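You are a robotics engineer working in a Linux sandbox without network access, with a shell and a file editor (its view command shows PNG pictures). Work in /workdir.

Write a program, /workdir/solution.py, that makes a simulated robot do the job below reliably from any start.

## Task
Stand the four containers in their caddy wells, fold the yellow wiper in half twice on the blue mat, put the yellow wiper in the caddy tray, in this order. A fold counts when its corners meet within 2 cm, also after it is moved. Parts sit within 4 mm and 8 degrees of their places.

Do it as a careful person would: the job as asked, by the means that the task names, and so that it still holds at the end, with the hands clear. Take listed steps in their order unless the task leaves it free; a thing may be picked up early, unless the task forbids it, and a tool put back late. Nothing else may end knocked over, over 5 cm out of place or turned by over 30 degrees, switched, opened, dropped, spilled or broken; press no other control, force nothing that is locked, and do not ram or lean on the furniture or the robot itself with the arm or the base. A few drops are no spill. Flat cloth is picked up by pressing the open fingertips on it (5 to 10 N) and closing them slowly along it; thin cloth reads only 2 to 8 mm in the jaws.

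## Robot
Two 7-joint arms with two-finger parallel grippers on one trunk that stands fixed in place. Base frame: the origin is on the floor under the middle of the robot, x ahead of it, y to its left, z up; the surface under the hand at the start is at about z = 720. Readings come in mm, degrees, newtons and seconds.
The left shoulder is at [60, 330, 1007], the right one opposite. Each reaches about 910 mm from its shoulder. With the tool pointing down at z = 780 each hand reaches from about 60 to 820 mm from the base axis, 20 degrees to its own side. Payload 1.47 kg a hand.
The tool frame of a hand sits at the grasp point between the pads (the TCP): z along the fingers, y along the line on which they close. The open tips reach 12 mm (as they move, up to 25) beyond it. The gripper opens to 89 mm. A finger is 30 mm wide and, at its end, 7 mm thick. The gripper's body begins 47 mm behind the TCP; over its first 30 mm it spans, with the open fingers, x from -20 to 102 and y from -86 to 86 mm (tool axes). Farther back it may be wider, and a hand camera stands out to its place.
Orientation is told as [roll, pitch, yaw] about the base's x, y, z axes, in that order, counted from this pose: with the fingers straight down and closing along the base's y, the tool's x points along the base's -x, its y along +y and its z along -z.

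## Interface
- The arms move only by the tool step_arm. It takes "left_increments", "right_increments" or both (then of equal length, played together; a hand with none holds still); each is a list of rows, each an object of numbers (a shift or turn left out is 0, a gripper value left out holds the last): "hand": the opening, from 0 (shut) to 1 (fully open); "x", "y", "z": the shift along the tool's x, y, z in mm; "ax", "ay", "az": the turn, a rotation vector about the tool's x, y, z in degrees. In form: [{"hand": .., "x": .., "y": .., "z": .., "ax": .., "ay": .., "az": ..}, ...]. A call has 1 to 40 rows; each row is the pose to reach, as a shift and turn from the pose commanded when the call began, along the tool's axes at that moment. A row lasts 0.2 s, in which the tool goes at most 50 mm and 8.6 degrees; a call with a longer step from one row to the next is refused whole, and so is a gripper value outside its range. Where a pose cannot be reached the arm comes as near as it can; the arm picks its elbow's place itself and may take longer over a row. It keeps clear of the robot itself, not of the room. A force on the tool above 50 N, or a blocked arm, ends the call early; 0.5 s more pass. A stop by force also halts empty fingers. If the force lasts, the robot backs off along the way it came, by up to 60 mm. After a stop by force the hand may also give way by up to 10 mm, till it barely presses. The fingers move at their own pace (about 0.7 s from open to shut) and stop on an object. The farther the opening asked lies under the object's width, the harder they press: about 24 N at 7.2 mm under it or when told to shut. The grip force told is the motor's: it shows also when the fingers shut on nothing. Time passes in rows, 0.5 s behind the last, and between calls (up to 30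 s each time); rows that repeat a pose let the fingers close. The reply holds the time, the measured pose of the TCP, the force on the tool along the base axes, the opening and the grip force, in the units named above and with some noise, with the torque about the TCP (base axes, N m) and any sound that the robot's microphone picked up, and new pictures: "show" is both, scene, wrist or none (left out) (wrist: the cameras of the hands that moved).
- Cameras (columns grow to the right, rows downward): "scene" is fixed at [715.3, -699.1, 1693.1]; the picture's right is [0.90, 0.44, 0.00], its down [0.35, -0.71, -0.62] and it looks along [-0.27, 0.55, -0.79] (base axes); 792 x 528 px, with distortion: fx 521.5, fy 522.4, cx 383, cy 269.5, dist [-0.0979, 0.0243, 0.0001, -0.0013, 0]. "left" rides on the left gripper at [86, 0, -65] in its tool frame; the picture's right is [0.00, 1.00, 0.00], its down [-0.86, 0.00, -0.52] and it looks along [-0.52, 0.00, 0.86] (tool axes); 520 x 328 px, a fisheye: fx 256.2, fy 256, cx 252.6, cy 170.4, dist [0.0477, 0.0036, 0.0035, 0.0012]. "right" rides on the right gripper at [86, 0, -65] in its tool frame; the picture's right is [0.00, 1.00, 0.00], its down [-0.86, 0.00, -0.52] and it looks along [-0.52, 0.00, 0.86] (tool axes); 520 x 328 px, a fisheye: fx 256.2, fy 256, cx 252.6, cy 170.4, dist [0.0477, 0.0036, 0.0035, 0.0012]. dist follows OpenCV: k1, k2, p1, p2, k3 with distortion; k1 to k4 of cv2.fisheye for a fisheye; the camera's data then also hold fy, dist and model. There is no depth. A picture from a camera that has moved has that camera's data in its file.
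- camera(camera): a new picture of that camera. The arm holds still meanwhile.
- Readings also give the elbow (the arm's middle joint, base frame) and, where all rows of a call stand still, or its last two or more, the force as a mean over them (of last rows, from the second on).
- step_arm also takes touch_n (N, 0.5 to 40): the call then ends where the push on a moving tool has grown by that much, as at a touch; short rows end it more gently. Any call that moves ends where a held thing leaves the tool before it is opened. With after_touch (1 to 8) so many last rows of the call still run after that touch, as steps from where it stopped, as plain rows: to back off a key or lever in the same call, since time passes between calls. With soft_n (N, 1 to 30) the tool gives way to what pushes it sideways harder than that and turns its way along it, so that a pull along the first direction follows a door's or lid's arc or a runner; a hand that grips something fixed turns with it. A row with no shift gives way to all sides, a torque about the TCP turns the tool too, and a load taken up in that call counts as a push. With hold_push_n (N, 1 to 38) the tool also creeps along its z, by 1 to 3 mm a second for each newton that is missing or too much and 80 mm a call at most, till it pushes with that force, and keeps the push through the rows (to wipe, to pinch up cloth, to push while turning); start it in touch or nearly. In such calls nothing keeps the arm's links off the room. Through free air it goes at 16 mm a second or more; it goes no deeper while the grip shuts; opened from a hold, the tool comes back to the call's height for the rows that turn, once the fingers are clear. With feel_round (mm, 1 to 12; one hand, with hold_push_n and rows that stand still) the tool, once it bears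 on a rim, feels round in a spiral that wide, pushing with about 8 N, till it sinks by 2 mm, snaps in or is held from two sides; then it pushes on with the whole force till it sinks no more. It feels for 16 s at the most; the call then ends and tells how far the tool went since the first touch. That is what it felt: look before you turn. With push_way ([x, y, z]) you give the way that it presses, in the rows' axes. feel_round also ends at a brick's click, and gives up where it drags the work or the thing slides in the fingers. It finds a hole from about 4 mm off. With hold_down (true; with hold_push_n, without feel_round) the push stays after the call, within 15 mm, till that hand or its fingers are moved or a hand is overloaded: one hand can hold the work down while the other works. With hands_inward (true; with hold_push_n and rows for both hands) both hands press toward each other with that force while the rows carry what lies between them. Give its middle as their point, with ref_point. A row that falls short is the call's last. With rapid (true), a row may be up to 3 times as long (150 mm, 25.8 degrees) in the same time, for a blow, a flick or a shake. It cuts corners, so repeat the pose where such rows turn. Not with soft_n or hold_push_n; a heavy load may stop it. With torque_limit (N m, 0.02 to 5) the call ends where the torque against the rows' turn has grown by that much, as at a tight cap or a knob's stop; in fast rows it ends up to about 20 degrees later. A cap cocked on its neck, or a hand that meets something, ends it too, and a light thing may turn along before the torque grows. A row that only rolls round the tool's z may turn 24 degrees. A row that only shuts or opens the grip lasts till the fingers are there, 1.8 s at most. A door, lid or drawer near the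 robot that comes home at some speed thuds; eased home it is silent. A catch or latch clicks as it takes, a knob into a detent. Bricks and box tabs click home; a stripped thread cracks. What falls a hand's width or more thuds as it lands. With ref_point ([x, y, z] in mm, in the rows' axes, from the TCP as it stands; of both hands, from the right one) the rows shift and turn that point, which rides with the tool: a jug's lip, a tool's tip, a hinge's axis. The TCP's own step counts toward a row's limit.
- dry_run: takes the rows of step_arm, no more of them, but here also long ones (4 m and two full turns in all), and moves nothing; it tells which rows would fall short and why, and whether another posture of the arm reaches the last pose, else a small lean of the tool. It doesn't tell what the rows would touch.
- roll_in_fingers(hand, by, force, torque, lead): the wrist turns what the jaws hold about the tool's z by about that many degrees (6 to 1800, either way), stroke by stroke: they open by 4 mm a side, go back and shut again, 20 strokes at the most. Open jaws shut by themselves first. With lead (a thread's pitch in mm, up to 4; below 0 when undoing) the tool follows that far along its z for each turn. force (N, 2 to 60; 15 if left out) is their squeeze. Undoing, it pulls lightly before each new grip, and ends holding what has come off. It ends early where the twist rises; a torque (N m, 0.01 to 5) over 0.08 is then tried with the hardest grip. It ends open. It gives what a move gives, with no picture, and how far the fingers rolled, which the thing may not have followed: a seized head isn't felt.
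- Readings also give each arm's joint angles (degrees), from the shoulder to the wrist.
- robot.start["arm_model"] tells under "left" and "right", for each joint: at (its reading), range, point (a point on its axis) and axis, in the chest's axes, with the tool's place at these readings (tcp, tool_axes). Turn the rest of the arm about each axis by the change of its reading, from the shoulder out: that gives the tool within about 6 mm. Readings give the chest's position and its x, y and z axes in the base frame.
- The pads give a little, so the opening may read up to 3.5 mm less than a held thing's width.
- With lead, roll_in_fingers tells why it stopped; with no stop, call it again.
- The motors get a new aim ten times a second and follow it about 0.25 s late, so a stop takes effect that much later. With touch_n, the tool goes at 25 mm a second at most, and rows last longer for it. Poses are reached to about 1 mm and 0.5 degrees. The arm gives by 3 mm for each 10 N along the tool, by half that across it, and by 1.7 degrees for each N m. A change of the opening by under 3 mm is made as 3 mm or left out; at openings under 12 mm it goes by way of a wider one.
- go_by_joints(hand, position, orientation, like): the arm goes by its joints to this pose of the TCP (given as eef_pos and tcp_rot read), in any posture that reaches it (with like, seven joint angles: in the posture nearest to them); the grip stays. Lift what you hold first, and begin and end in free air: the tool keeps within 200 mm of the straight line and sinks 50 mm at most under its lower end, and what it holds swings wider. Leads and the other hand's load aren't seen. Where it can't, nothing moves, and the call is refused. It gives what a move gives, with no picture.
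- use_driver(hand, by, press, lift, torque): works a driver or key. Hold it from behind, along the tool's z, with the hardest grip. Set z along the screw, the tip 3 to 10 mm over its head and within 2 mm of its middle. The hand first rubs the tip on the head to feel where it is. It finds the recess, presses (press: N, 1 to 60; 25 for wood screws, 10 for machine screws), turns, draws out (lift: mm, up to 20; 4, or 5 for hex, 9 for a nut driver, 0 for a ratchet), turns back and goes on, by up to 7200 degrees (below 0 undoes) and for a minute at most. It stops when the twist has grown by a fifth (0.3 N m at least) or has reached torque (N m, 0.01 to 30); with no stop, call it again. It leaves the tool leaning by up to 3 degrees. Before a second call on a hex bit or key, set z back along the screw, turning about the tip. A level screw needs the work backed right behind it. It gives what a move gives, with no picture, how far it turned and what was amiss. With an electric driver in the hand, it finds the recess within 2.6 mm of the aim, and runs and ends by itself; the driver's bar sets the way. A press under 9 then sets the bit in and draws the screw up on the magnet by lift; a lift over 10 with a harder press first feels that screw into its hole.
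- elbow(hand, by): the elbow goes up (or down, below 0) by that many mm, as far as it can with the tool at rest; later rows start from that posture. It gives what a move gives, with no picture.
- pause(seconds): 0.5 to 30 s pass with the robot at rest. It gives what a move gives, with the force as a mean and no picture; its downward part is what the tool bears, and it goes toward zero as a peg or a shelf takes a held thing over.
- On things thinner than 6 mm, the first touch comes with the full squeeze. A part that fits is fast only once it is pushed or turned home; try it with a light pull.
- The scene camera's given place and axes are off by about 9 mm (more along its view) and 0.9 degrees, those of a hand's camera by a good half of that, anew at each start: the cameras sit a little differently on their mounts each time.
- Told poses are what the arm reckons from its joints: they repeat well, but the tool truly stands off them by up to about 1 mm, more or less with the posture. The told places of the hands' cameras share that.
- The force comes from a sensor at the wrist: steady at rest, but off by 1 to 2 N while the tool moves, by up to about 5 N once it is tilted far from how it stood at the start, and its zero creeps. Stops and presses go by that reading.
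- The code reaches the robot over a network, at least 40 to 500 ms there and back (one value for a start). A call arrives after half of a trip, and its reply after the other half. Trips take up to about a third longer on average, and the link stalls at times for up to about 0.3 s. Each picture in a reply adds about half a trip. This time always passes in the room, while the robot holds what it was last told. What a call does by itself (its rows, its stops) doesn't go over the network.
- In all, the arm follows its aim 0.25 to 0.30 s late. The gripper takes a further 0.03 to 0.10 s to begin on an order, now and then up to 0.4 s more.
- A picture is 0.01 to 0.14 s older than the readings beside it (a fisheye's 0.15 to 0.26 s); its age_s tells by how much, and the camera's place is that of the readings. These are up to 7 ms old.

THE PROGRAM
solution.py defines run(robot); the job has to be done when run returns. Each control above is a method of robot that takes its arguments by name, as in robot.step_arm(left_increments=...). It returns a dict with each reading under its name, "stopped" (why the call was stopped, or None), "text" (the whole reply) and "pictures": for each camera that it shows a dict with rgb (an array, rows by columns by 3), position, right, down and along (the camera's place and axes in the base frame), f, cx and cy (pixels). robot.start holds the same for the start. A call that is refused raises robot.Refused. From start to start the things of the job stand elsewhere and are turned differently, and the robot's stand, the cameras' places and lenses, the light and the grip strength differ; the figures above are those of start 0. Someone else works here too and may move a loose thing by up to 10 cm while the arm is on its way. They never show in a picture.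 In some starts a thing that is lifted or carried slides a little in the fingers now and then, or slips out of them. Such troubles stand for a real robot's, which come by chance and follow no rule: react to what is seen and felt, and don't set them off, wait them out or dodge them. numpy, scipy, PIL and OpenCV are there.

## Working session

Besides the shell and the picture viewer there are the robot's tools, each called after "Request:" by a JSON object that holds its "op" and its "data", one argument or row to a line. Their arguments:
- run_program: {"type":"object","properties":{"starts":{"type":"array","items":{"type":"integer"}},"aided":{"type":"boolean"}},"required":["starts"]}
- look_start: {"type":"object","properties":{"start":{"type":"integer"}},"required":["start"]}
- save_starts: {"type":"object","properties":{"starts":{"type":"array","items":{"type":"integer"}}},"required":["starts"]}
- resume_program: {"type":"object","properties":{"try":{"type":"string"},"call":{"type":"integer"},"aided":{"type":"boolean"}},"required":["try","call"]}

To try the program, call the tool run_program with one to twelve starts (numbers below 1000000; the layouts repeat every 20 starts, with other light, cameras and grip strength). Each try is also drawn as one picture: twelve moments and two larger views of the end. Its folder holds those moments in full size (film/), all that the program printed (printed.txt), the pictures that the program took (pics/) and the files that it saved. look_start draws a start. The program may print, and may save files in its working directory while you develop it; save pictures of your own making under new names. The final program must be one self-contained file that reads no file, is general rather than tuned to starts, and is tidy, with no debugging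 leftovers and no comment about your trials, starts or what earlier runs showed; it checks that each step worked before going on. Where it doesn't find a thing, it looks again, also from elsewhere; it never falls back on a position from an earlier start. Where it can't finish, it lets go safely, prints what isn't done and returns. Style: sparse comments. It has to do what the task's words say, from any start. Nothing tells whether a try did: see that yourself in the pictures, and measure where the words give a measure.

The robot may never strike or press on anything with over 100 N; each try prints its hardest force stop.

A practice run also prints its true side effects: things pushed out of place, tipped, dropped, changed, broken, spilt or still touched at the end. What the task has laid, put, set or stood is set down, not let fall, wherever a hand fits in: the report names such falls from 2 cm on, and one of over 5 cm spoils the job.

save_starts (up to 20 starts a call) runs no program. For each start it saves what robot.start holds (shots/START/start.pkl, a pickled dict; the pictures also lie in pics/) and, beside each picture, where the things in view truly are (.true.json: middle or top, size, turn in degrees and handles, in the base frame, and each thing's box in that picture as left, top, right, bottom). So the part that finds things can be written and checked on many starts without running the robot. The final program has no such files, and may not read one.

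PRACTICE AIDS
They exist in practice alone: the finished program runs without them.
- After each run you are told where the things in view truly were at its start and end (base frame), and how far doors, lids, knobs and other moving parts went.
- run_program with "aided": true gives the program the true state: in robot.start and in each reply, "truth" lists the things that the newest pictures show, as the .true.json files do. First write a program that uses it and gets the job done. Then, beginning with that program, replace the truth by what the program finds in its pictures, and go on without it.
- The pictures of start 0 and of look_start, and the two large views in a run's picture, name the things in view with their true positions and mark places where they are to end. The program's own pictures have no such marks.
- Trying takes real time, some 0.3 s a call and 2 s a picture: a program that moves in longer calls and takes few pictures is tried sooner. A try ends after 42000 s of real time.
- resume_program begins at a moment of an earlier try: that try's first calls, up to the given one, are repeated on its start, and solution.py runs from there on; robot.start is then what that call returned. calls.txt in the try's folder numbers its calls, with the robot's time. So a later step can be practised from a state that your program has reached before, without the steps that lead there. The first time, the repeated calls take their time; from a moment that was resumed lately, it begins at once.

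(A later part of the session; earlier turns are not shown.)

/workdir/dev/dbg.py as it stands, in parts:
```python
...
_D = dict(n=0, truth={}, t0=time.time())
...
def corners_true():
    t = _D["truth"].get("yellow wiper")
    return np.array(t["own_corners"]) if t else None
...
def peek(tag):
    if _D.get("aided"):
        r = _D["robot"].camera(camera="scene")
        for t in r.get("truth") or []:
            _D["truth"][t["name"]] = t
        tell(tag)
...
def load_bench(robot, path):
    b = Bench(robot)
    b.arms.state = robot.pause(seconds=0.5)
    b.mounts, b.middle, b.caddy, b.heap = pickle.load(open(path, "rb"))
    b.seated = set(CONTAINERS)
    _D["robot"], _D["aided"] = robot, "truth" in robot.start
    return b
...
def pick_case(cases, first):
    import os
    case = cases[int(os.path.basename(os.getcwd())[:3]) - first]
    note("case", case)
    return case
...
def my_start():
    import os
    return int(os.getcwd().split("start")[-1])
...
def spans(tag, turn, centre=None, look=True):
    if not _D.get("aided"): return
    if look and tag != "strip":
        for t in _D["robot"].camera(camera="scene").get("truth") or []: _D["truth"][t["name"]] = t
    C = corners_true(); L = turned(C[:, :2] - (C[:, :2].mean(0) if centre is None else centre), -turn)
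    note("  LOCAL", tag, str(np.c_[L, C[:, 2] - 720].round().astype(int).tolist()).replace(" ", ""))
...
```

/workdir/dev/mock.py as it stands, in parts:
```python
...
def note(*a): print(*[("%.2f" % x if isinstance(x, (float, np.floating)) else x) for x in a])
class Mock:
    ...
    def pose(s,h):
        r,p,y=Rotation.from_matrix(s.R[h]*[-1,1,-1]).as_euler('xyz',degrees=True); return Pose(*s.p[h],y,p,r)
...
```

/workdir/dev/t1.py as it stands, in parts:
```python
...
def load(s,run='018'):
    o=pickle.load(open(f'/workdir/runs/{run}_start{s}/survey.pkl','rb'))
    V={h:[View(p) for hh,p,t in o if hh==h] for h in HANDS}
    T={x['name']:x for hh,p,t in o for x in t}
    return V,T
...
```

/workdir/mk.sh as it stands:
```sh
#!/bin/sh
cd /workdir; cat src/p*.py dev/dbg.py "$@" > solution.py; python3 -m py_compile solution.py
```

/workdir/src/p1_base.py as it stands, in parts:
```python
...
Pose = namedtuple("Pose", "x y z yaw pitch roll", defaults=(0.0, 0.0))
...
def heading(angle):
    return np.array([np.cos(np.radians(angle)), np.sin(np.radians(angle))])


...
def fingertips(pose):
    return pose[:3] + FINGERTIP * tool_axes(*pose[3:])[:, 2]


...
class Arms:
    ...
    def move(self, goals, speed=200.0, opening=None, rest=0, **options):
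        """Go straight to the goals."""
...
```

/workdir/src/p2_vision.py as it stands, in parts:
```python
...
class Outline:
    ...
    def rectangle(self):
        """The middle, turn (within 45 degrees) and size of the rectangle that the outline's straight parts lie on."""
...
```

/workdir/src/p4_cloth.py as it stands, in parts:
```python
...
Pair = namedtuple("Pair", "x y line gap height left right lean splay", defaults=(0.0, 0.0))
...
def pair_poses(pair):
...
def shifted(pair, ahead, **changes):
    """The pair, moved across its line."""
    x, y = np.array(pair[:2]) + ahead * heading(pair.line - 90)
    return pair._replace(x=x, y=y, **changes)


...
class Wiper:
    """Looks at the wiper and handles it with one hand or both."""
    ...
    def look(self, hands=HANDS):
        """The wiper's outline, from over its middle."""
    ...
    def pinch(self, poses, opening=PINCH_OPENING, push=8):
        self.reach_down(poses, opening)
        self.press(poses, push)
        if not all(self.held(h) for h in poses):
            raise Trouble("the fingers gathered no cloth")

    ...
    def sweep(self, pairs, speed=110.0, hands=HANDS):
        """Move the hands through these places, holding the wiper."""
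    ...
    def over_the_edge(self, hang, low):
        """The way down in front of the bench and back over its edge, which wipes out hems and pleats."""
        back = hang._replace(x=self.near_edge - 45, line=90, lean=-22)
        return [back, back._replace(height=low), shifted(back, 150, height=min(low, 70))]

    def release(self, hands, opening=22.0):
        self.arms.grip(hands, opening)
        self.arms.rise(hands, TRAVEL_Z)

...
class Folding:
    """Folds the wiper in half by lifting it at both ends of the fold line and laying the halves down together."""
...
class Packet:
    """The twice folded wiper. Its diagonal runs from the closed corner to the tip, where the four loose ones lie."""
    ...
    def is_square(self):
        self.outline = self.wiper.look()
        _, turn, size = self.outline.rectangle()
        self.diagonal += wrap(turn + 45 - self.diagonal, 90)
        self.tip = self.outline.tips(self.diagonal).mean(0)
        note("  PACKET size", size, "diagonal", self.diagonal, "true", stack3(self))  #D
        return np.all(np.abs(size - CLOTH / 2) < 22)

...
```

View /workdir/dev/m.png

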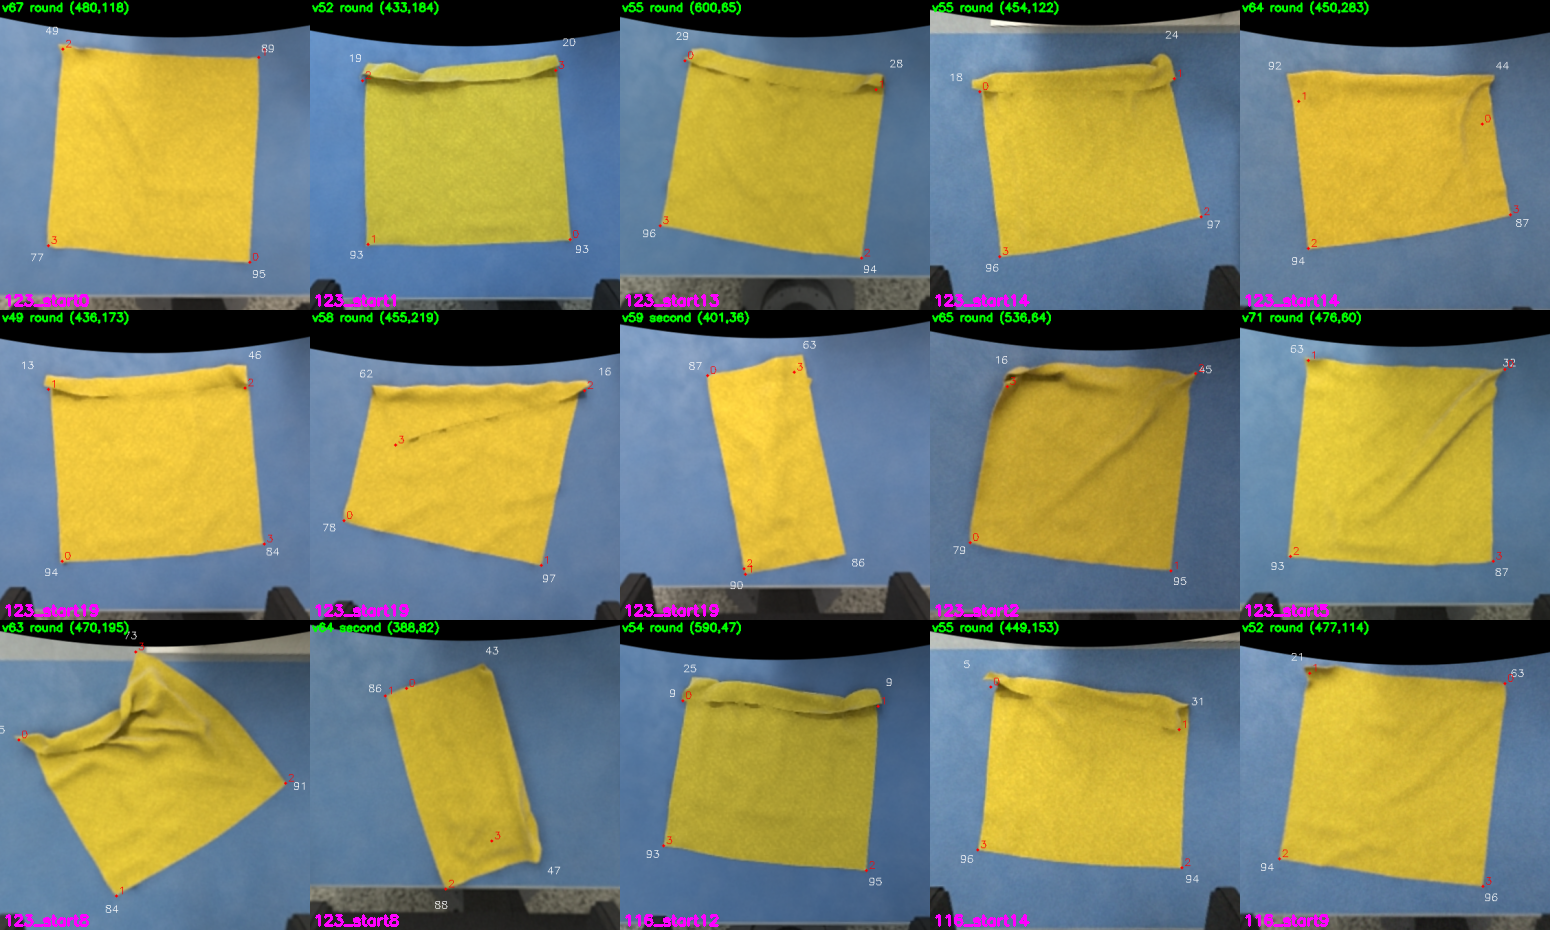

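```bash
cd /workdir && for s in 0 1 2 5 13 14 19; do echo "== $s"; sed -n '/^FLAT/,/^REDO\|^ROUND\|RESULT/p' runs/123_start$s/log.txt | grep -E "FLAT|press|LOCAL|VARIANT|PACKET|MEASURE|TROUBLE|overhang|SHORT" | cut -c1-220; done
```

```text
== 0
FLAT 635.70
  press {'left': (2.3, 746.3), 'right': (2.3, 746.4)}
  LOCAL strip [[-147,1,5],[-148,0,2],[150,-1,1],[145,-1,4]]
VARIANT B
  press {'right': (6.9, 747.0)}
  LOCAL ridge [[-146,2,4],[-145,2,2],[148,-3,1],[143,-1,4]]
  press {'left': (4.3, 750.2)}
  LOCAL pinched v69 [[-135,12,5],[-135,11,2],[134,11,1],[131,11,3]]
  T overhang [[239,178,701],[239,175,696],[240,176,693],[246,171,697]] d [6,3,9,11,8,8] 0.22
  SHORT stopped in row 6 (right hand): the held thing left the tool; the commanded pose is now the measured one [[253, 135, 723, 270, -3, -2], [410, 5, 755, 89, -5, 30]] t 721.90
TROUBLE the wiper slipped out 724.40
== 1
FLAT 636.30
  press {'left': (2.6, 746.0), 'right': (2.6, 746.2)}
  LOCAL strip [[-145,0,16],[145,-4,16],[148,1,1],[-148,3,1]]
VARIANT A
  press {'left': (3.2, 747.3), 'right': (4.5, 746.4)}
  LOCAL pinched v54 [[-129,17,15],[124,16,15],[129,20,1],[-131,19,1]]
  T overhang [[181,119,713],[211,128,704],[201,135,709],[195,122,692]] d [33,13,22,25,26,21] 0.23
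  PACKET size [145. 150.] diagonal 151.03 true ([[-1, -3, 1, 3], [9, -9, -12, 12], [17, 1, 2, 1]], 26)
  MEASURE v57 fan 26.24 curl 11.79 true ([[-1, -3, 1, 3], [9, -9, -12, 12], [17, 1, 2, 1]], 26)
== 2
FLAT 775.10
  press {'left': (2.3, 745.8), 'right': (2.3, 746.0)}
  LOCAL strip [[149,1,4],[-143,2,4],[-151,-3,1],[145,0,1]]
VARIANT B
  press {'right': (4.0, 746.3)}
  LOCAL ridge [[140,-2,4],[-134,4,4],[-141,-2,1],[135,-1,1]]
  press {'left': (11.2, 749.2)}
  LOCAL pinched v67 [[131,-1,2],[-123,12,2],[-135,4,1],[130,-2,1]]
  T overhang [[300,117,687],[303,127,702],[283,79,669],[298,69,659]] d [18,62,21,56,45,72] 0.25
  PACKET size [157.5 153.5] diagonal 141.34 true ([[3, 5, -3, -5], [-21, -30, 23, 27], [4, 1, 5, 4]], 58)
  MEASURE v70 fan 56.65 curl -3.06 true ([[3, 5, -3, -5], [-21, -30, 23, 27], [4, 1, 5, 4]], 58)
== 5
FLAT 716.90
  press {'left': (2.4, 746.3), 'right': (2.4, 746.8)}
  LOCAL strip [[-153,-4,1],[144,1,1],[151,3,3],[-143,0,4]]
VARIANT A
  press {'left': (4.8, 747.4), 'right': (3.9, 747.3)}
  LOCAL pinched v73 [[-136,11,1],[128,13,1],[134,14,3],[-126,13,4]]
  T overhang [[238,56,655],[247,47,648],[253,118,687],[245,111,697]] d [15,81,15,70,71,81] 0.24
  PACKET size [168.  152.5] diagonal 141.81 true ([[-1, -5, 4, 3], [27, 35, -33, -29], [5, 1, 1, 2]], 69)
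  MEASURE v76 fan 69.37 curl -0.20 true ([[-1, -5, 4, 3], [27, 35, -33, -29], [5, 1, 1, 2]], 69)
== 13
FLAT 476.10
  press {'left': (2.2, 747.6), 'right': (5.2, 745.7)}
  LOCAL strip [[149,0,4],[-147,0,1],[-148,-1,6],[146,1,5]]
VARIANT A
  press {'left': (2.2, 748.6), 'right': (5.9, 746.2)}
  LOCAL thin [[133,0,4],[-131,-1,1],[-131,-1,6],[129,1,5]]
  press {'right': (6.3, 746.4)}
TROUBLE a move ended early (out of reach) 550.40
== 14
FLAT 356.40
  press {'left': (2.6, 746.4), 'right': (2.6, 745.5)}
  LOCAL strip [[146,0,3],[-151,1,1],[-146,-1,3],[150,0,4]]
VARIANT B
  press {'right': (6.4, 746.4)}
  LOCAL ridge [[140,3,3],[-144,-2,1],[-138,-2,3],[143,1,4]]
  press {'left': (10.9, 749.7)}
  LOCAL pinched v57 [[135,1,2],[-131,-1,1],[-123,2,2],[137,0,4]]
  T overhang [[213,131,655],[185,136,660],[204,214,698],[204,217,686]] d [29,89,12,92,94,87] 0.24
  PACKET size [168.5 153. ] diagonal 144.67 true ([[-13, -7, 8, 12], [42, 37, -38, -41], [1, 6, 3, 1]], 88)
  MEASURE v60 fan 81.93 curl -0.89 true ([[-13, -7, 8, 12], [42, 37, -38, -41], [1, 6, 3, 1]], 88)
FLAT 571.70
  press {'left': (2.6, 746.3), 'right': (2.9, 747.2)}
  LOCAL strip [[-153,1,2],[139,0,2],[155,-5,8],[-141,5,7]]
VARIANT A
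  press {'left': (5.1, 747.8), 'right': (1.9, 746.8)}
  LOCAL thin [[-138,3,2],[126,-2,2],[139,-7,8],[-127,7,6]]
  press {'right': (3.5, 747.0)}
  press {'left': (4.8, 749.3)}
  LOCAL pinched v66 [[-131,-8,2],[131,-16,2],[142,-25,8],[-120,-1,6]]
  T overhang [[188,203,697],[193,199,690],[208,182,678],[196,217,718]] d [9,26,54,26,35,33] 0.24
  PACKET size [149.5 153. ] diagonal 150.27 true ([[2, 1, -4, 0], [1, 3, 14, -18], [4, 1, 1, 3]], 33)
  MEASURE v69 fan 23.67 curl -1.40 true ([[2, 1, -4, 0], [1, 3, 14, -18], [4, 1, 1, 3]], 33)
== 19
FLAT 432.10
  press {'left': (2.5, 745.7), 'right': (2.5, 746.3)}
  LOCAL strip [[147,1,11],[148,2,1],[-151,-2,5],[-144,0,4]]
VARIANT A
  press {'left': (2.5, 747.3), 'right': (2.5, 746.7)}
  LOCAL thin [[125,1,13],[130,0,1],[-136,-4,5],[-119,3,2]]
  press {'right': (3.7, 746.8)}
  press {'left': (3.7, 750.5)}
  LOCAL pinched v51 [[119,-5,9],[131,-15,1],[-133,-5,5],[-117,3,2]]
  T overhang [[209,116,701],[193,102,691],[188,107,695],[196,118,715]] d [23,8,24,19,24,29] 0.23
  PACKET size [152.5 144.5] diagonal 147.76 true ([[-4, 1, 3, 0], [-11, 11, 7, -8], [1, 2, 9, 7]], 23)
  MEASURE v54 fan 18.55 curl 5.96 true ([[-4, 1, 3, 0], [-11, 11, 7, -8], [1, 2, 9, 7]], 23)
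FLAT 678.00
  press {'left': (5.3, 746.3), 'right': (2.5, 746.3)}
  LOCAL strip [[150,29,1],[-144,33,1],[-136,34,1],[130,-96,1]]
VARIANT B
  press {'right': (3.7, 746.7)}
  LOCAL ridge [[154,25,1],[-140,29,1],[-136,32,1],[123,-86,1]]
  press {'left': (0.0, 749.1)}
  press {'left': (2.8, 745.9)}
  press {'left': (4.0, 746.3)}
  LOCAL pinched v60 [[116,20,1],[-106,30,1],[-102,31,1],[119,-101,1]]
  T overhang [[216,149,721],[214,148,721],[206,93,711],[199,85,702]] d [2,56,14,69,58,67] 0.21
  PACKET size [145.5 140.5] diagonal 138.22 true ([[21, 23, -22, -22], [-24, -21, 18, 27], [1, 1, 3, 4]], 66)
  MEASURE v63 fan 4.72 curl -1.66 true ([[21, 23, -22, -22], [-24, -21, 18, 27], [1, 1, 3, 4]], 66)
  PACKET size [144.  140.5] diagonal 138.33 true ([[21, 22, -22, -21], [-24, -21, 18, 27], [1, 1, 3, 4]], 66)
  press {'right': (6.5, 745.1)}
  PACKET size [142. 124.] diagonal 102.96 true ([[28, 20, -24, -24], [-28, -12, 16, 23], [13, 5, 8, 6]], 73)
```

```bash
cd /workdir && for r in 117 118 119 120 121 122; do echo "== $r"; cat runs/${r}_*/log.txt | grep -E "case|local|press|PACKET" | cut -c1-200; done; cat dev/jw.py dev/vm.py dev/cu.py
```

```text
== 117
case {'ridge': 1, 'o': 44, 'part': 44, 'push': 5}
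    flat local [[149, 0], [-148, 0], [-148, 0], [147, -1]]
  press {'right': (6.4, 746.5)}
    right local [[141, 0], [-140, 0], [-140, 0], [139, -1]]
  press 4.50 [ 0.3 -0.5  0.9]
    left local [[119, 4], [-119, -4], [-118, -3], [118, 4]]
== 118
case {'ridge': 0, 'o': 52, 'part': 30, 'push': 5}
    flat local [[149, 0], [-148, 1], [-148, 1], [147, -1]]
  press {'right': (6.1, 746.4)}
    right local [[144, -1], [-143, 1], [-143, 2], [142, -2]]
== 119
case {'ridge': 0, 'o': 44, 'part': 0, 'push': 5}
    flat local [[149, 0], [-148, 1], [-148, 1], [147, -1]]
  press {'right': (6.4, 746.5)}
    right local [[144, -4], [-144, 4], [-143, 4], [142, -5]]
== 120
case {'ridge': 0, 'o': 44, 'part': 0, 'push': 14}
    flat local [[149, 0], [-148, 1], [-148, 1], [147, -1]]
  press {'right': (6.1, 746.4)}
    right local [[145, -4], [-144, 4], [-144, 4], [143, -3]]
== 121
case {'ridge': 2, 'o': 44, 'part': 0, 'push': 7}
    flat local [[149, 0], [-148, 1], [-148, 1], [147, -1]]
    right local [[149, 0], [-148, 1], [-148, 1], [147, -1]]
  press {'left': (4.5, 747.4), 'right': (5.1, 746.7)}
    left local [[132, -2], [-131, 1], [-131, 1], [130, -1]]
  PACKET size [148.5 145.5] diagonal 139.05 true ([[2, 0, -1, 0], [1, 4, -1, -4], [8, 8, 14, 1]], 13)
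== 122
case {'ridge': 0, 'o': 44, 'part': 0, 'push': 2}
    flat local [[149, 0], [-148, 1], [-148, 1], [147, -1]]
  press {'right': (6.4, 746.6)}
    right local [[144, -2], [-143, 2], [-143, 2], [142, -2]]
import sys,glob,pickle,cv2,numpy as np
ims=[]
for a in sys.argv[1:]:
    r,ns=a.split(':')
    run=sorted(glob.glob('/workdir/runs/'+r+('' if 'start' in r else '_*')))[0]
    for n in ns.split(','):
        f=glob.glob(run+'/v%03d_*.pkl'%int(n))[0]
        im=pickle.load(open(f,'rb'))[0]['rgb'][175:265,185:325,::-1]
        im=cv2.resize((255*(im/255.)**0.7).astype(np.uint8),None,fx=2.75,fy=2.75,interpolation=cv2.INTER_CUBIC)
        cv2.putText(im,r+' '+f.split('/')[-1][:-4],(3,14),0,.5,(0,0,255),1); ims.append(im)
c=min(4,len(ims))
while len(ims)%c: ims.append(ims[0]*0)
cv2.imwrite('/workdir/dev/m.png',np.vstack([np.hstack(ims[i:i+c]) for i in range(0,len(ims),c)]))
import sys,glob,pickle,cv2,numpy as np
# vm.py run:n,n run:n ...
ims=[]
for a in sys.argv[1:]:
    r,ns=a.split(':')
    run=sorted(glob.glob('/workdir/runs/'+r+('' if 'start' in r else '_*')))[0]
    for n in ns.split(','):
        f=glob.glob(run+'/v%03d_*.pkl'%int(n))
        if not f: continue
        f=f[0]
        im=cv2.resize(pickle.load(open(f,'rb'))[0]['rgb'][...,::-1],(390,246),interpolation=cv2.INTER_AREA)
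        cv2.putText(im,r+' '+f.split('/')[-1][:-4],(3,14),0,.5,(0,0,255),1); ims.append(im)
c=min(4,len(ims))
while len(ims)%c: ims.append(ims[0]*0)
cv2.imwrite('/workdir/dev/m.png',np.vstack([np.hstack(ims[i:i+c]) for i in range(0,len(ims),c)]))
import sys,glob,pickle,cv2,numpy as np,os
os.chdir('/workdir/dev'); sys.path.insert(0,'/workdir')
exec(open('/workdir/src/p1_base.py').read()); exec(open('/workdir/src/p2_vision.py').read())
ims=[]
for a in sys.argv[1:]:
    r,ns=a.split(':')
    run=sorted(glob.glob('/workdir/runs/'+r+('' if 'start' in r else '_*')))[0]
    for n in ns.split(','):
        p,m,t=pickle.load(open(glob.glob(run+'/v%03d_*.pkl'%int(n))[0],'rb'))
        v=View(p,m); C=np.array([x for x in t if x['name']=='yellow wiper'][0]['own_corners'])
        uv=v.project(C); c=uv.mean(0).astype(int); H=52; S=2.5
        im=cv2.getRectSubPix(np.ascontiguousarray(p['rgb'][...,::-1]),(2*H,2*H),(float(c[0])-.5,float(c[1])-.5))
        im=cv2.resize(im,None,fx=S,fy=S,interpolation=cv2.INTER_CUBIC)
        for i,q in enumerate(uv):
            q=tuple(((q-c+H+.5)*S).astype(int).tolist()); cv2.circle(im,q,1,(0,0,255),-1)
        cv2.putText(im,'%s v%s %d'%(r[-7:],n,norm(C[:,None]-C).max()),(3,14),0,.5,(0,0,255),1); ims.append(im)
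c=min(6,len(ims))
while len(ims)%c: ims.append(ims[0]*0)
cv2.imwrite('/workdir/dev/m.png',np.vstack([np.hstack(ims[i:i+c]) for i in range(0,len(ims),c)]))
```

```bash
cd /workdir && cat > dev/m9.py <<'E'
CASES = [dict(o=52), dict(o=76), dict(o=64, side=-15), dict(o=44)]
FIRST = 124
def run(robot):
    k = pick_case(CASES, FIRST)
    b = load_bench(robot, "/workdir/runs/116_start%d/bench.pkl" % my_start())
    wiper = Wiper(b); arms = b.arms; f = Folding(wiper); R = ["right"]
    peek("start"); wiper.spot = corners_true()[:, :2].mean(0)
    middle, turn, size = wiper.look(R).rectangle()
    spans("strip", turn)
    take = Pair(*(middle + k.get("side", 0) * heading(turn + 90)), turn + 90, 0, 8, 180, 0)
    wiper.pinch({"right": pair_poses(take)["right"]}, k["o"], 7)
    b.look("right"); spans("pinched", turn, middle, False)
    hang = take._replace(height=165)
    wiper.sweep([take, hang], 80, R)
    high, low, _ = wiper.over_the_edge(hang._replace(y=wiper.lane + 50), 55)
    wiper.sweep([hang, high._replace(x=high.x + 150, lean=0)], 80, R)
    arms.move({"left": Pose(high.x + 150, high.y + 230, 850, 90, 45)}, rest=2, opening=89); b.look("left"); spans("hang", 0, fingertips(arms.pose("right"))[:2], False)
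    wiper.sweep([high._replace(x=high.x + 150, lean=0), high, low, shifted(low, 70), shifted(low, 130, height=14, lean=-30), shifted(low, 250, height=12, lean=-30)], 80, R)
    b.look("left"); spans("laid", 0, fingertips(arms.pose("right"))[:2], False)
    wiper.spot = fingertips(arms.pose("right"))[:2] + (-55, 0)
    wiper.release(R)
    Packet(wiper).is_square()
    note("wall", time.time() - _D["t0"], time.ctime())
E
./mk.sh dev/m9.py
```

```text
(no output)
```

Request:
{"op": "resume_program", "data": {
  "try": "116_start14",
  "call": 246,
  "aided": true
}}

```text
start 14: the program ran to its end; ended at 442 s after 25 calls; force stops 0; side effects: none; picture: runs/124_start14/film.png
truly, at the start (base frame, mm): rinse bottle middle [330.0, 550.0, 790.0], turned 102.0 degrees; swab canister middle [303.0, 318.0, 773.0], turned -148.0 degrees; duster can middle [529.0, 470.0, 782.0], turned -180.0 degrees; lens fluid vial middle [405.0, 590.0, 764.0], turned -7.0 degrees; yellow wiper middle [399.0, 60.0, 734.0], its own corners [[440.0, 83.0, 721.0], [490.0, 24.0, 740.0], [284.0, 4.0, 721.0], [403.0, 140.0, 721.0]], 29% lying open; blue mat top [430.0, 70.0, 720.0], turned -90.0 degrees; caddy tray top [370.0, -240.0, 724.0], turned -90.0 degrees; laser line leaflet middle [741.0, 50.0, 853.0], turned 90.0 degrees; wipe-down caddy middle [406.0, -240.0, 737.0], turned -90.0 degrees
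truly, at the end (base frame, mm): rinse bottle middle [510.0, -156.0, 794.0], turned 100.0 degrees; swab canister middle [510.0, -335.0, 777.0], turned -147.0 degrees; duster can middle [511.0, -276.0, 786.0], turned -179.0 degrees; lens fluid vial middle [509.0, -219.0, 768.0], turned 173.0 degrees; yellow wiper middle [374.0, 150.0, 724.0], its own corners [[297.0, 215.0, 727.0], [296.0, 211.0, 727.0], [315.0, 230.0, 729.0], [298.0, 214.0, 721.0]], 27% lying open; blue mat top [430.0, 70.0, 720.0], turned -90.0 degrees; caddy tray top [370.0, -239.0, 724.0], turned -90.0 degrees
```

```bash
cd /workdir; cat runs/124_start14/log.txt | cut -c1-200; python3 dev/vm.py 124:2,3,4,5; python3 - <<'E'
import cv2
im=cv2.imread('/workdir/dev/m.png'); print(im.shape)
E
cat > dev/vb.py <<'E'
import sys,glob,pickle,cv2,numpy as np
ims=[]
for a in sys.argv[1:]:
    r,ns=a.split(':')
    run=sorted(glob.glob('/workdir/runs/'+r+('' if 'start' in r else '_*')))[0]
    for n in ns.split(','):
        f=glob.glob(run+'/v%03d_*.pkl'%int(n))
        if not f: continue
        f=f[0]
        im=cv2.resize(pickle.load(open(f,'rb'))[0]['rgb'][...,::-1],(780,492),interpolation=cv2.INTER_CUBIC)
        cv2.putText(im,r+' '+f.split('/')[-1][:-4],(3,14),0,.5,(0,0,255),1); ims.append(im)
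c=min(2,len(ims))
while len(ims)%c: ims.append(ims[0]*0)
cv2.imwrite('/workdir/dev/m.png',np.vstack([np.hstack(ims[i:i+c]) for i in range(0,len(ims),c)]))
E
python3 dev/vb.py 124:2,3,4,5
```

```text
case {'o': 52}
  T start [[532,238,721],[240,179,721],[240,179,723],[530,237,728]] d [298,2,296,7,298,296] 0.52
  T v1 run [[532,238,721],[240,179,721],[240,179,723],[530,237,728]] d [298,2,296,7,298,296] 0.52
  rect [399.  137.3] 11.61 [295.5 146.5]
  LOCAL strip [[149,0,1],[-148,1,1],[-148,1,3],[147,-1,8]]
  elbow right 168 70 [0.1 0.2 0.5 0.  0.  0.1 1.8]
  elbow right 89 41 [ 0.3 -0.8 -0.1  0.1  0.1 -0.1  1.2]
  press {'right': (8.3, 746.4)}
  LOCAL pinched [[137,70,1],[-127,72,1],[-123,75,6],[134,71,8]]
  LOCAL hang [[4,60,24],[3,58,25],[-28,56,40],[15,61,29]]
  LOCAL laid [[-132,65,7],[-133,61,7],[-114,80,9],[-131,64,1]]
  T v5 is_square [[297,215,727],[296,211,727],[315,230,729],[298,214,721]] d [4,27,25,6,24,7] 0.27
  rect [374.4 149.8] 2.39 [149.  153.5]
  PACKET size [149.  153.5] diagonal 137.39 true ([[2, 0, -1, 0], [5, 9, -18, 5], [7, 7, 9, 1]], 27)
wall 163.29 Mon Jan  4 11:10:38 2027
(246, 1560, 3)
```

View /workdir/dev/m.png

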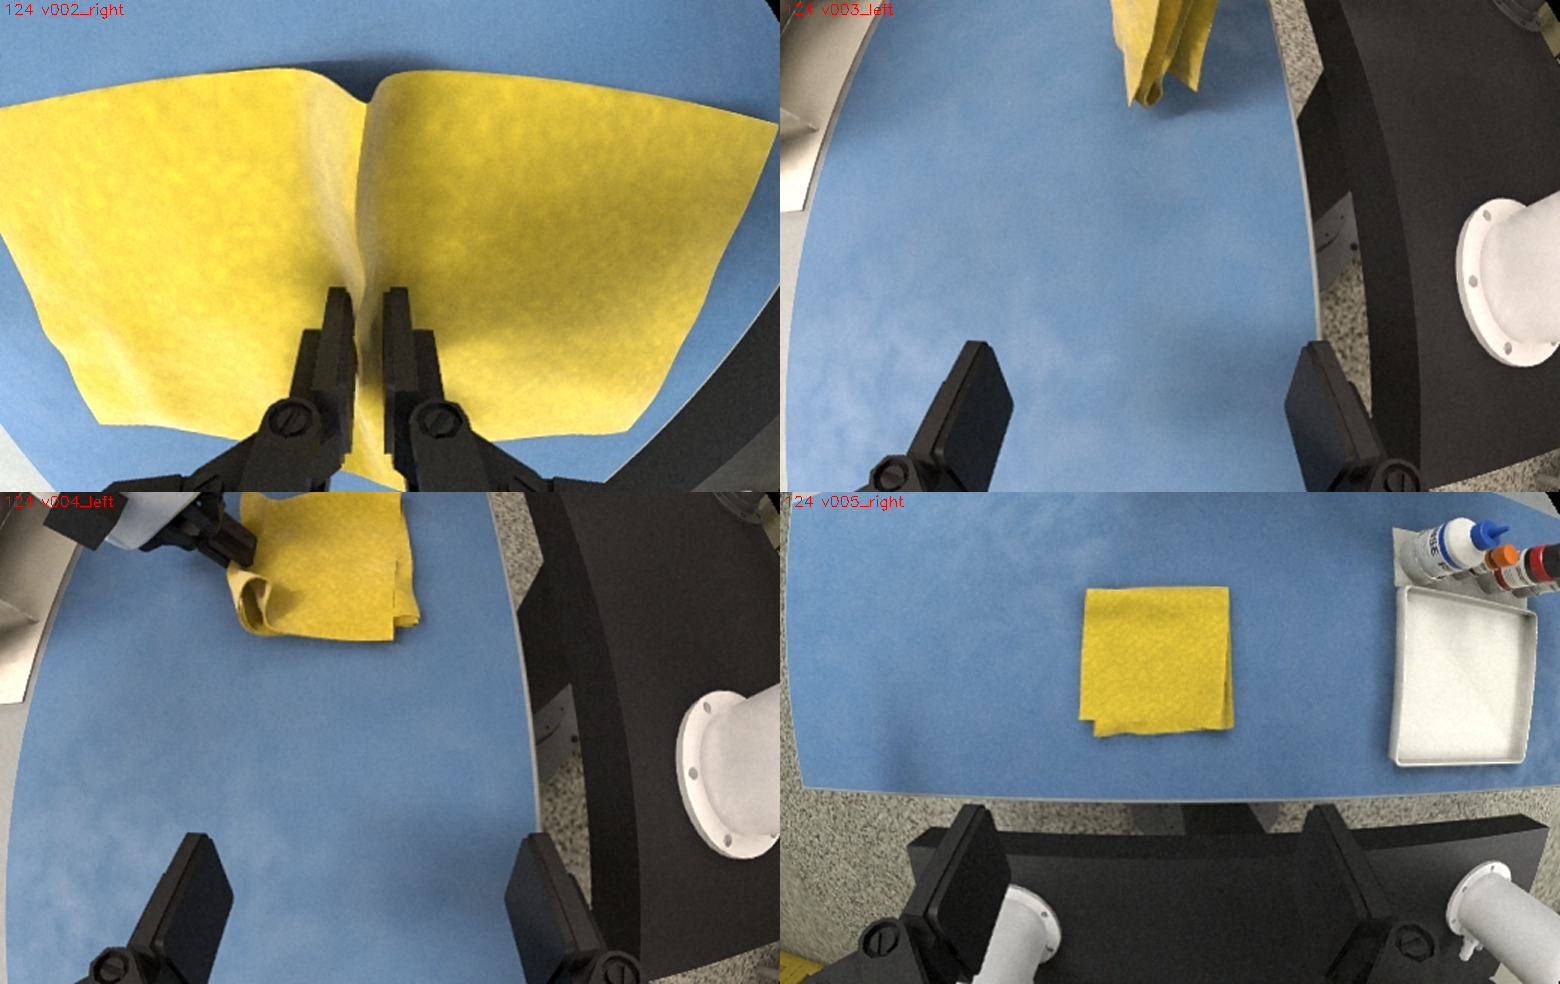

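```bash
cd /workdir && sed -i 's/^CASES.*/CASES = [dict(o=52), dict(o=76), dict(o=42), dict(o=64)]/; s/high.y + 230, 850, 90, 45/high.y + 200, 850, 90, -20/' dev/m9.py && ./mk.sh dev/m9.py
```

```text
(no output)
```

Request:
{"op": "resume_program", "data": {
  "try": "116_start14",
  "call": 246,
  "aided": true
}}

```text
start 14: the program ran to its end; ended at 439 s after 24 calls; force stops 0; side effects: none; picture: runs/125_start14/film.png
truly, at the start (base frame, mm): rinse bottle middle [330.0, 550.0, 790.0], turned 102.0 degrees; swab canister middle [303.0, 318.0, 773.0], turned -148.0 degrees; duster can middle [529.0, 470.0, 782.0], turned -180.0 degrees; lens fluid vial middle [405.0, 590.0, 764.0], turned -7.0 degrees; yellow wiper middle [399.0, 60.0, 734.0], its own corners [[440.0, 83.0, 721.0], [490.0, 24.0, 740.0], [284.0, 4.0, 721.0], [403.0, 140.0, 721.0]], 29% lying open; blue mat top [430.0, 70.0, 720.0], turned -90.0 degrees; caddy tray top [370.0, -240.0, 724.0], turned -90.0 degrees; laser line leaflet middle [741.0, 50.0, 853.0], turned 90.0 degrees; wipe-down caddy middle [406.0, -240.0, 737.0], turned -90.0 degrees
truly, at the end (base frame, mm): rinse bottle middle [510.0, -156.0, 794.0], turned 100.0 degrees; swab canister middle [510.0, -335.0, 777.0], turned -147.0 degrees; duster can middle [511.0, -276.0, 786.0], turned -179.0 degrees; lens fluid vial middle [509.0, -219.0, 768.0], turned 173.0 degrees; yellow wiper middle [384.0, 149.0, 724.0], its own corners [[308.0, 213.0, 725.0], [309.0, 214.0, 726.0], [314.0, 219.0, 734.0], [312.0, 213.0, 721.0]], 27% lying open; blue mat top [430.0, 70.0, 720.0], turned -90.0 degrees; caddy tray top [370.0, -239.0, 724.0], turned -90.0 degrees
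```

Request:
{"op": "resume_program", "data": {
  "try": "116_start14",
  "call": 246,
  "aided": true
}}

```text
start 14: the program ran to its end; ended at 441 s after 25 calls; force stops 0; side effects: none; picture: runs/126_start14/film.png
truly, at the start (base frame, mm): rinse bottle middle [330.0, 550.0, 790.0], turned 102.0 degrees; swab canister middle [303.0, 318.0, 773.0], turned -148.0 degrees; duster can middle [529.0, 470.0, 782.0], turned -180.0 degrees; lens fluid vial middle [405.0, 590.0, 764.0], turned -7.0 degrees; yellow wiper middle [399.0, 60.0, 734.0], its own corners [[440.0, 83.0, 721.0], [490.0, 24.0, 740.0], [284.0, 4.0, 721.0], [403.0, 140.0, 721.0]], 29% lying open; blue mat top [430.0, 70.0, 720.0], turned -90.0 degrees; caddy tray top [370.0, -240.0, 724.0], turned -90.0 degrees; laser line leaflet middle [741.0, 50.0, 853.0], turned 90.0 degrees; wipe-down caddy middle [406.0, -240.0, 737.0], turned -90.0 degrees
truly, at the end (base frame, mm): rinse bottle middle [510.0, -156.0, 794.0], turned 100.0 degrees; swab canister middle [510.0, -335.0, 777.0], turned -147.0 degrees; duster can middle [511.0, -276.0, 786.0], turned -179.0 degrees; lens fluid vial middle [509.0, -219.0, 768.0], turned 173.0 degrees; yellow wiper middle [364.0, 134.0, 724.0], its own corners [[266.0, 168.0, 726.0], [266.0, 165.0, 726.0], [282.0, 189.0, 726.0], [284.0, 187.0, 721.0]], 28% lying open; blue mat top [430.0, 70.0, 720.0], turned -90.0 degrees; caddy tray top [370.0, -239.0, 724.0], turned -90.0 degrees
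```

```bash
cd /workdir; cat runs/12[56]_start14/log.txt | grep -v "elbow\| T " | cut -c1-200; python3 dev/vm.py 125:2,3,4,5 126:2,3,4,5
```

```text
case {'o': 76}
  rect [399.2 137.3] 11.63 [295.5 146.5]
  LOCAL strip [[149,0,1],[-148,1,1],[-148,1,3],[147,-1,8]]
  press {'right': (4.5, 746.2)}
  LOCAL pinched [[123,70,2],[-115,72,1],[-116,73,4],[120,71,9]]
  LOCAL hang [[15,62,40],[12,60,43],[2,69,42],[26,56,44]]
  LOCAL laid [[-120,64,5],[-119,65,6],[-116,70,15],[-116,64,1]]
  rect [385.3 145.8] 1.55 [150.5 149.5]
  PACKET size [150.5 149.5] diagonal 136.55 true ([[1, 1, 1, -2], [3, 2, -5, 0], [5, 6, 14, 1]], 14)
wall 150.99 Mon Jan  4 11:14:14 2027
case {'o': 42}
  rect [399.  137.3] 11.61 [295.5 146.5]
  LOCAL strip [[149,0,1],[-148,1,1],[-148,1,3],[147,-1,8]]
  press {'right': (4.8, 745.8)}
  LOCAL pinched [[141,62,2],[-130,70,1],[-130,71,3],[139,62,8]]
  LOCAL hang [[25,16,1],[11,14,1],[-15,30,13],[21,32,16]]
  LOCAL laid [[-163,18,6],[-163,15,6],[-148,38,6],[-145,37,1]]
  rect [365.6 133.5] 15.12 [160.5 148. ]
  PACKET size [160.5 148. ] diagonal 150.12 true ([[3, 1, -1, -3], [12, 15, -14, -13], [6, 6, 6, 1]], 29)
wall 143.30 Mon Jan  4 11:17:18 2027
```

View /workdir/dev/m.png

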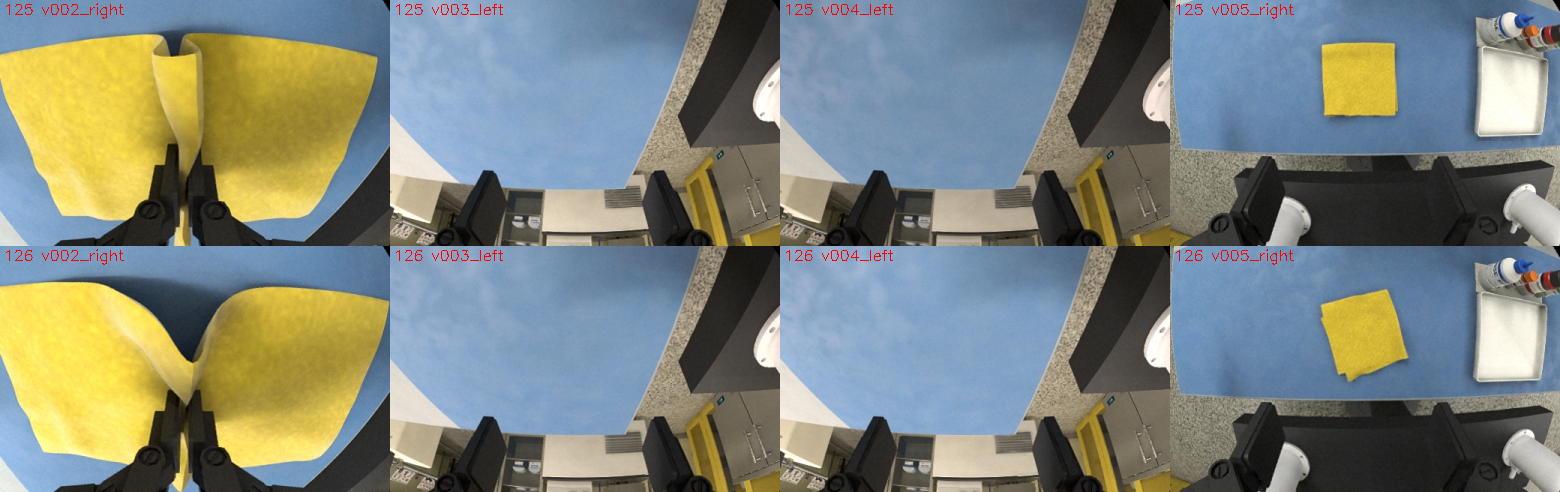

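```bash
cd /workdir && for d in runs/09[0-9]_* runs/10[0-9]_* runs/11[0-5]_*; do if [ -f $d/log.txt ]; then n=$(wc -l < $d/log.txt); if [ $n -lt 70 ]; then echo "== $d"; grep -E "case|PACKET|MEASURE|bent|overhang|start|after|z " $d/log.txt | cut -c1-190 | head -14; fi; fi; done | head -230
```

```text
== runs/090_start4
case {'s': 5, 'goals': (40, 20), 'crease': -20}
    shut 73.7 z 737.4 rad [7.0, 3.0, 10.0, -0.0] tan [7.0, 13.0, -13.0, 2.0]
    shut 20.3 z 745.3 rad [-1.0, -5.0, 5.0, -6.0] tan [-4.0, -4.0, 1.0, -4.0]
  T v4 after [[446,195,725],[443,194,726],[449,202,721],[447,190,723]] d [3,11,12,5,9,6] 0.26
    after rad [3.0, 3.0, 9.0, -2.0] tan [2.0, 5.0, -3.0, 3.0]
== runs/091_start4
case {'s': 5, 'goals': (40, 20), 'crease': 205}
    shut 39.7 z 745.8 rad [-6.0, 0.0, 11.0, -2.0] tan [-7.0, 7.0, -4.0, -8.0]
    shut 20.3 z 747.0 rad [-6.0, 0.0, 10.0, -1.0] tan [-2.0, 2.0, -5.0, -2.0]
  T v4 after [[509,168,721],[481,186,721],[501,184,724],[516,171,721]] d [33,20,20,8,18,38] 0.28
    after rad [-0.0, 6.0, 12.0, 5.0] tan [-19.0, 14.0, -5.0, -24.0]
== runs/092_start4
case {'inset': 36, 'pitch': 18, 'splay': 8, 'clamp': 38.0}
== runs/093_start4
case {'inset': 30, 'pitch': 22, 'tent': 42, 'splay': 6, 'clamp': 44.0, 'opening': 60.0}
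== runs/094_start4
case {'inset': 30, 'pitch': 15, 'tent': 62, 'tilt': 10, 'splay': 6, 'clamp': 40.0}
== runs/095_start4
case {'inset': 18, 'pitch': 25, 'tent': 45, 'clamp': 44.0, 'opening': 80.0, 'splay': 4}
== runs/096_start4
  T v2 after [[471,198,721],[436,198,721],[476,199,722],[478,194,721]] d [35,40,5,8,5,42] 0.29
== runs/097_start4
case {'kind': 'brake', 'n': 2}
== runs/098_start4
case {'kind': 'hang'}
  T v1 after [[421,179,721],[398,173,721],[419,179,723],[423,175,722]] d [24,22,6,5,3,25] 0.27
== runs/099_start4
== runs/100_start4
== runs/101_start4
case C
== runs/102_start4
case A
== runs/103_start4
case B
== runs/104_start4
case D
== runs/105_start4
case E
== runs/106_start4
== runs/107_start4
== runs/108_start4
  T start [[392,241,1029],[392,-40,1028],[413,-28,767],[431,259,791]] d [281,262,289,242,376,384] 0.13
== runs/109_start4
  PACKET size [150.5 146. ] fan 0.74 heads -3.03 true ([[2, -2, -2, -2], [2, -4, -2, 0]], 8)
  PACKET size [151.5 148. ] fan 1.59 heads -87.82 true ([[1, -1, -2, -3], [2, -1, -1, 2]], 6)
== runs/110_start4
  PACKET size [148.  145.5] fan 3.68 heads -0.20 true ([[-6, -1, -1, -6], [7, 3, 2, -17]], 28)
  PACKET size [229. 149.] fan 92.82 heads 7.27 true ([[-68, 1, -38, -19], [139, 50, -83, -72]], 225)
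== runs/111_start4
  PACKET size [148.  145.5] fan 2.20 heads -0.35 true ([[-6, -1, -1, -6], [7, 3, 2, -17]], 28)
  PACKET size [149.  150.5] fan 6.27 heads 3.84 true ([[-8, -2, -8, -7], [9, 7, 7, -17]], 29)
== runs/113_start7
  PACKET size [149.  158.5] fan 19.72 heads -0.59 true ([[2, -3, -3, -2], [-17, 9, 14, -19]], 33)
  PACKET size [146. 154.] fan 12.09 heads -10.73 true ([[1, -4, -1, 1], [-4, 12, 12, -4]], 20)
  after ([[2, -4, 0, 1], [-8, 8, 8, -8], [2, 1, 13, 1]], 20)
  PACKET size [145. 151.] fan 9.86 heads -15.00 true ([[0, -8, -1, -7], [1, 9, 10, 5]], 18)
  after ([[4, -4, 3, -3], [-5, 3, 3, -1], [4, 1, 17, 1]], 18)
== runs/114_start7
  PACKET size [148.5 158.5] fan 18.60 heads -0.70 true ([[2, -4, -3, -3], [-17, 9, 14, -19]], 33)
  bent ([[6, -5, -6, 4], [-7, 5, 10, -8], [-9, -19, -22, -9]], 25) [-2.2  0.2  0.4]
  PACKET size [135.5 157.5] fan 25.54 heads 9.38 true ([[6, -10, -4, 5], [-1, 12, 19, -2]], 25)
  PACKET size [143.5 152.5] fan 11.01 heads 19.91 true ([[1, -5, -4, 1], [-4, 13, 19, -4]], 24)
  PACKET size [143.5 148. ] fan 8.22 heads -20.20 true ([[1, -7, -6, 2], [-3, 11, 18, -1]], 23)
```

```bash
cd /workdir && cat dev/m7.py; echo ------; cat dev/m6.py | head -70
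```

```text
def closeups(p): pass
def tow(p, hand, lead, goals, height, lean=0, roll=0):
    arms = p.arms
    here = arms.pose(hand); spot = fingertips(here)[:2]; yaw0 = here.yaw - lead
    for goal in goals:
        way, track = bearing(goal - spot), []
        n = int(norm(goal - spot) / 14) + 1; step = norm(goal - spot) / n
        for spot in np.linspace(spot, goal, n + 1)[1:]:
            lead += np.degrees(step / 125) * np.sin(np.radians(way - lead))
            track.append(within_reach(hand, tilted(over_mat(spot, height, yaw0 + lead), -lean * heading(lead) + [roll, 0])))
        note("  tow", arms.play({hand: track}), lead, arms.width(hand)); peek("tow")
    p.wiper.spot = spot - 90 * heading(lead)
    return lead
def gather(p, depth):
    w, arms = p.wiper, p.arms
    opening = min(p.fan + 44 + 2 * depth, JAW_SPAN)
    hand, pose = p.at_corners(depth, 1 - 7 * (opening > 80), opening)
    note("GATHER", depth, hand, opening, pose.yaw, stack3(p))
    w.reach_down({hand: pose}, opening)
    w.press([hand], 4)
    p.bench.look(hand); note("  closed", arms.width(hand), arms.read(hand, "gripper_force"), stack3(p))
    return hand
def apex(p, depth=15):
    w = p.wiper
    along = (p.outline.points - p.middle) @ heading(p.diagonal)
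    tip = p.outline.points[along < along.min() + 12].mean(0) - 6 * heading(p.diagonal)
    pose = over_mat(tip + depth * heading(p.diagonal), 6, p.diagonal)
    w.make_room(["left"], tip[1])
    w.reach_down({"right": pose}, 70)
    w.press(["right"], 4)
    p.bench.look("right"); note("  apex", p.arms.width("right"), stack3(p))
def run(robot):
    b = load_bench(robot, "/workdir/runs/112_start%d/bench.pkl" % my_start())
    b.heap = np.array([[420., 0.]])
    try:
        w = Wiper(b); p = Packet(w); arms = b.arms
        hand = gather(p, 9)
        goal = np.array([w.near_edge - 24, p.tip[1] + 20])
        lead = tow(p, hand, p.diagonal, [goal], 5)
        p.heads = lead - 135; p.diagonal = lead
        arms.grip([hand], 40); arms.rise([hand], 785)
        b.look(hand); note("  released", stack3(p))
        y = corners_true()[:, 1].mean() - 5
        arms.go({hand: over_mat([w.near_edge - 23, y], 35, 180)}, opening=8)
        note(arms.move({hand: over_mat([w.near_edge - 23, y], -35, 180)}, speed=25, touch_n=5))
        b.look(hand); note("  bent", stack3(p), arms.read(hand, "force"))
        arms.go({hand: over_mat([w.near_edge - 55, y], -10, 180)}, speed=80)
        arms.rise([hand], 800)
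        b.look(hand); note("  free", stack3(p))
        p.look()
        apex(p)
        lead = tow(p, "right", p.diagonal - 180, [fingertips(arms.pose("right"))[:2] + [95, -40]], 8)
        w.release(["right"], 40); p.heads = lead + 45
        p.look(); note("  back", stack3(p))
        apex(p)
        here = arms.pose("right")
        arms.go({"right": over_mat(here[:2], 30, here.yaw)}, speed=50)
        lead = tow(p, "right", p.diagonal - 180, b.caddy[:2] + np.array([(-25, 190), (-20, -20), (5, -60), (40, -80)]), 36, 0, 12)
        arms.move({"right": arms.pose("right")._replace(z=755)}, speed=40)
        w.release(["right"], 40); p.heads = lead + 45
        p.look(); note("  tray", stack3(p), p.middle - b.caddy[:2], lead)
    except Exception as t:
        import traceback; note("CRASH", traceback.format_exc()[-900:]); dump(b.arms)
    note("wall", time.time() - _D["t0"], b.arms.state["t"])
------
SPREAD_ROUNDS, FOLD_TRIES = 3, 1
def run(robot):
    b = load_bench(robot, "/workdir/runs/022_start4/bench.pkl")
    b.heap = np.array([[470., 100.]])
    _f = Spreading.__init__
    def init(self, w): _f(self, w); self.trailing = np.array([-1, 0])
    Spreading.__init__ = init
    try:
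        note("RESULT", fold_and_store(b), b.arms.state["t"])
    except Exception as t:
        import traceback; note("CRASH", traceback.format_exc()[-900:]); dump(b.arms)
```

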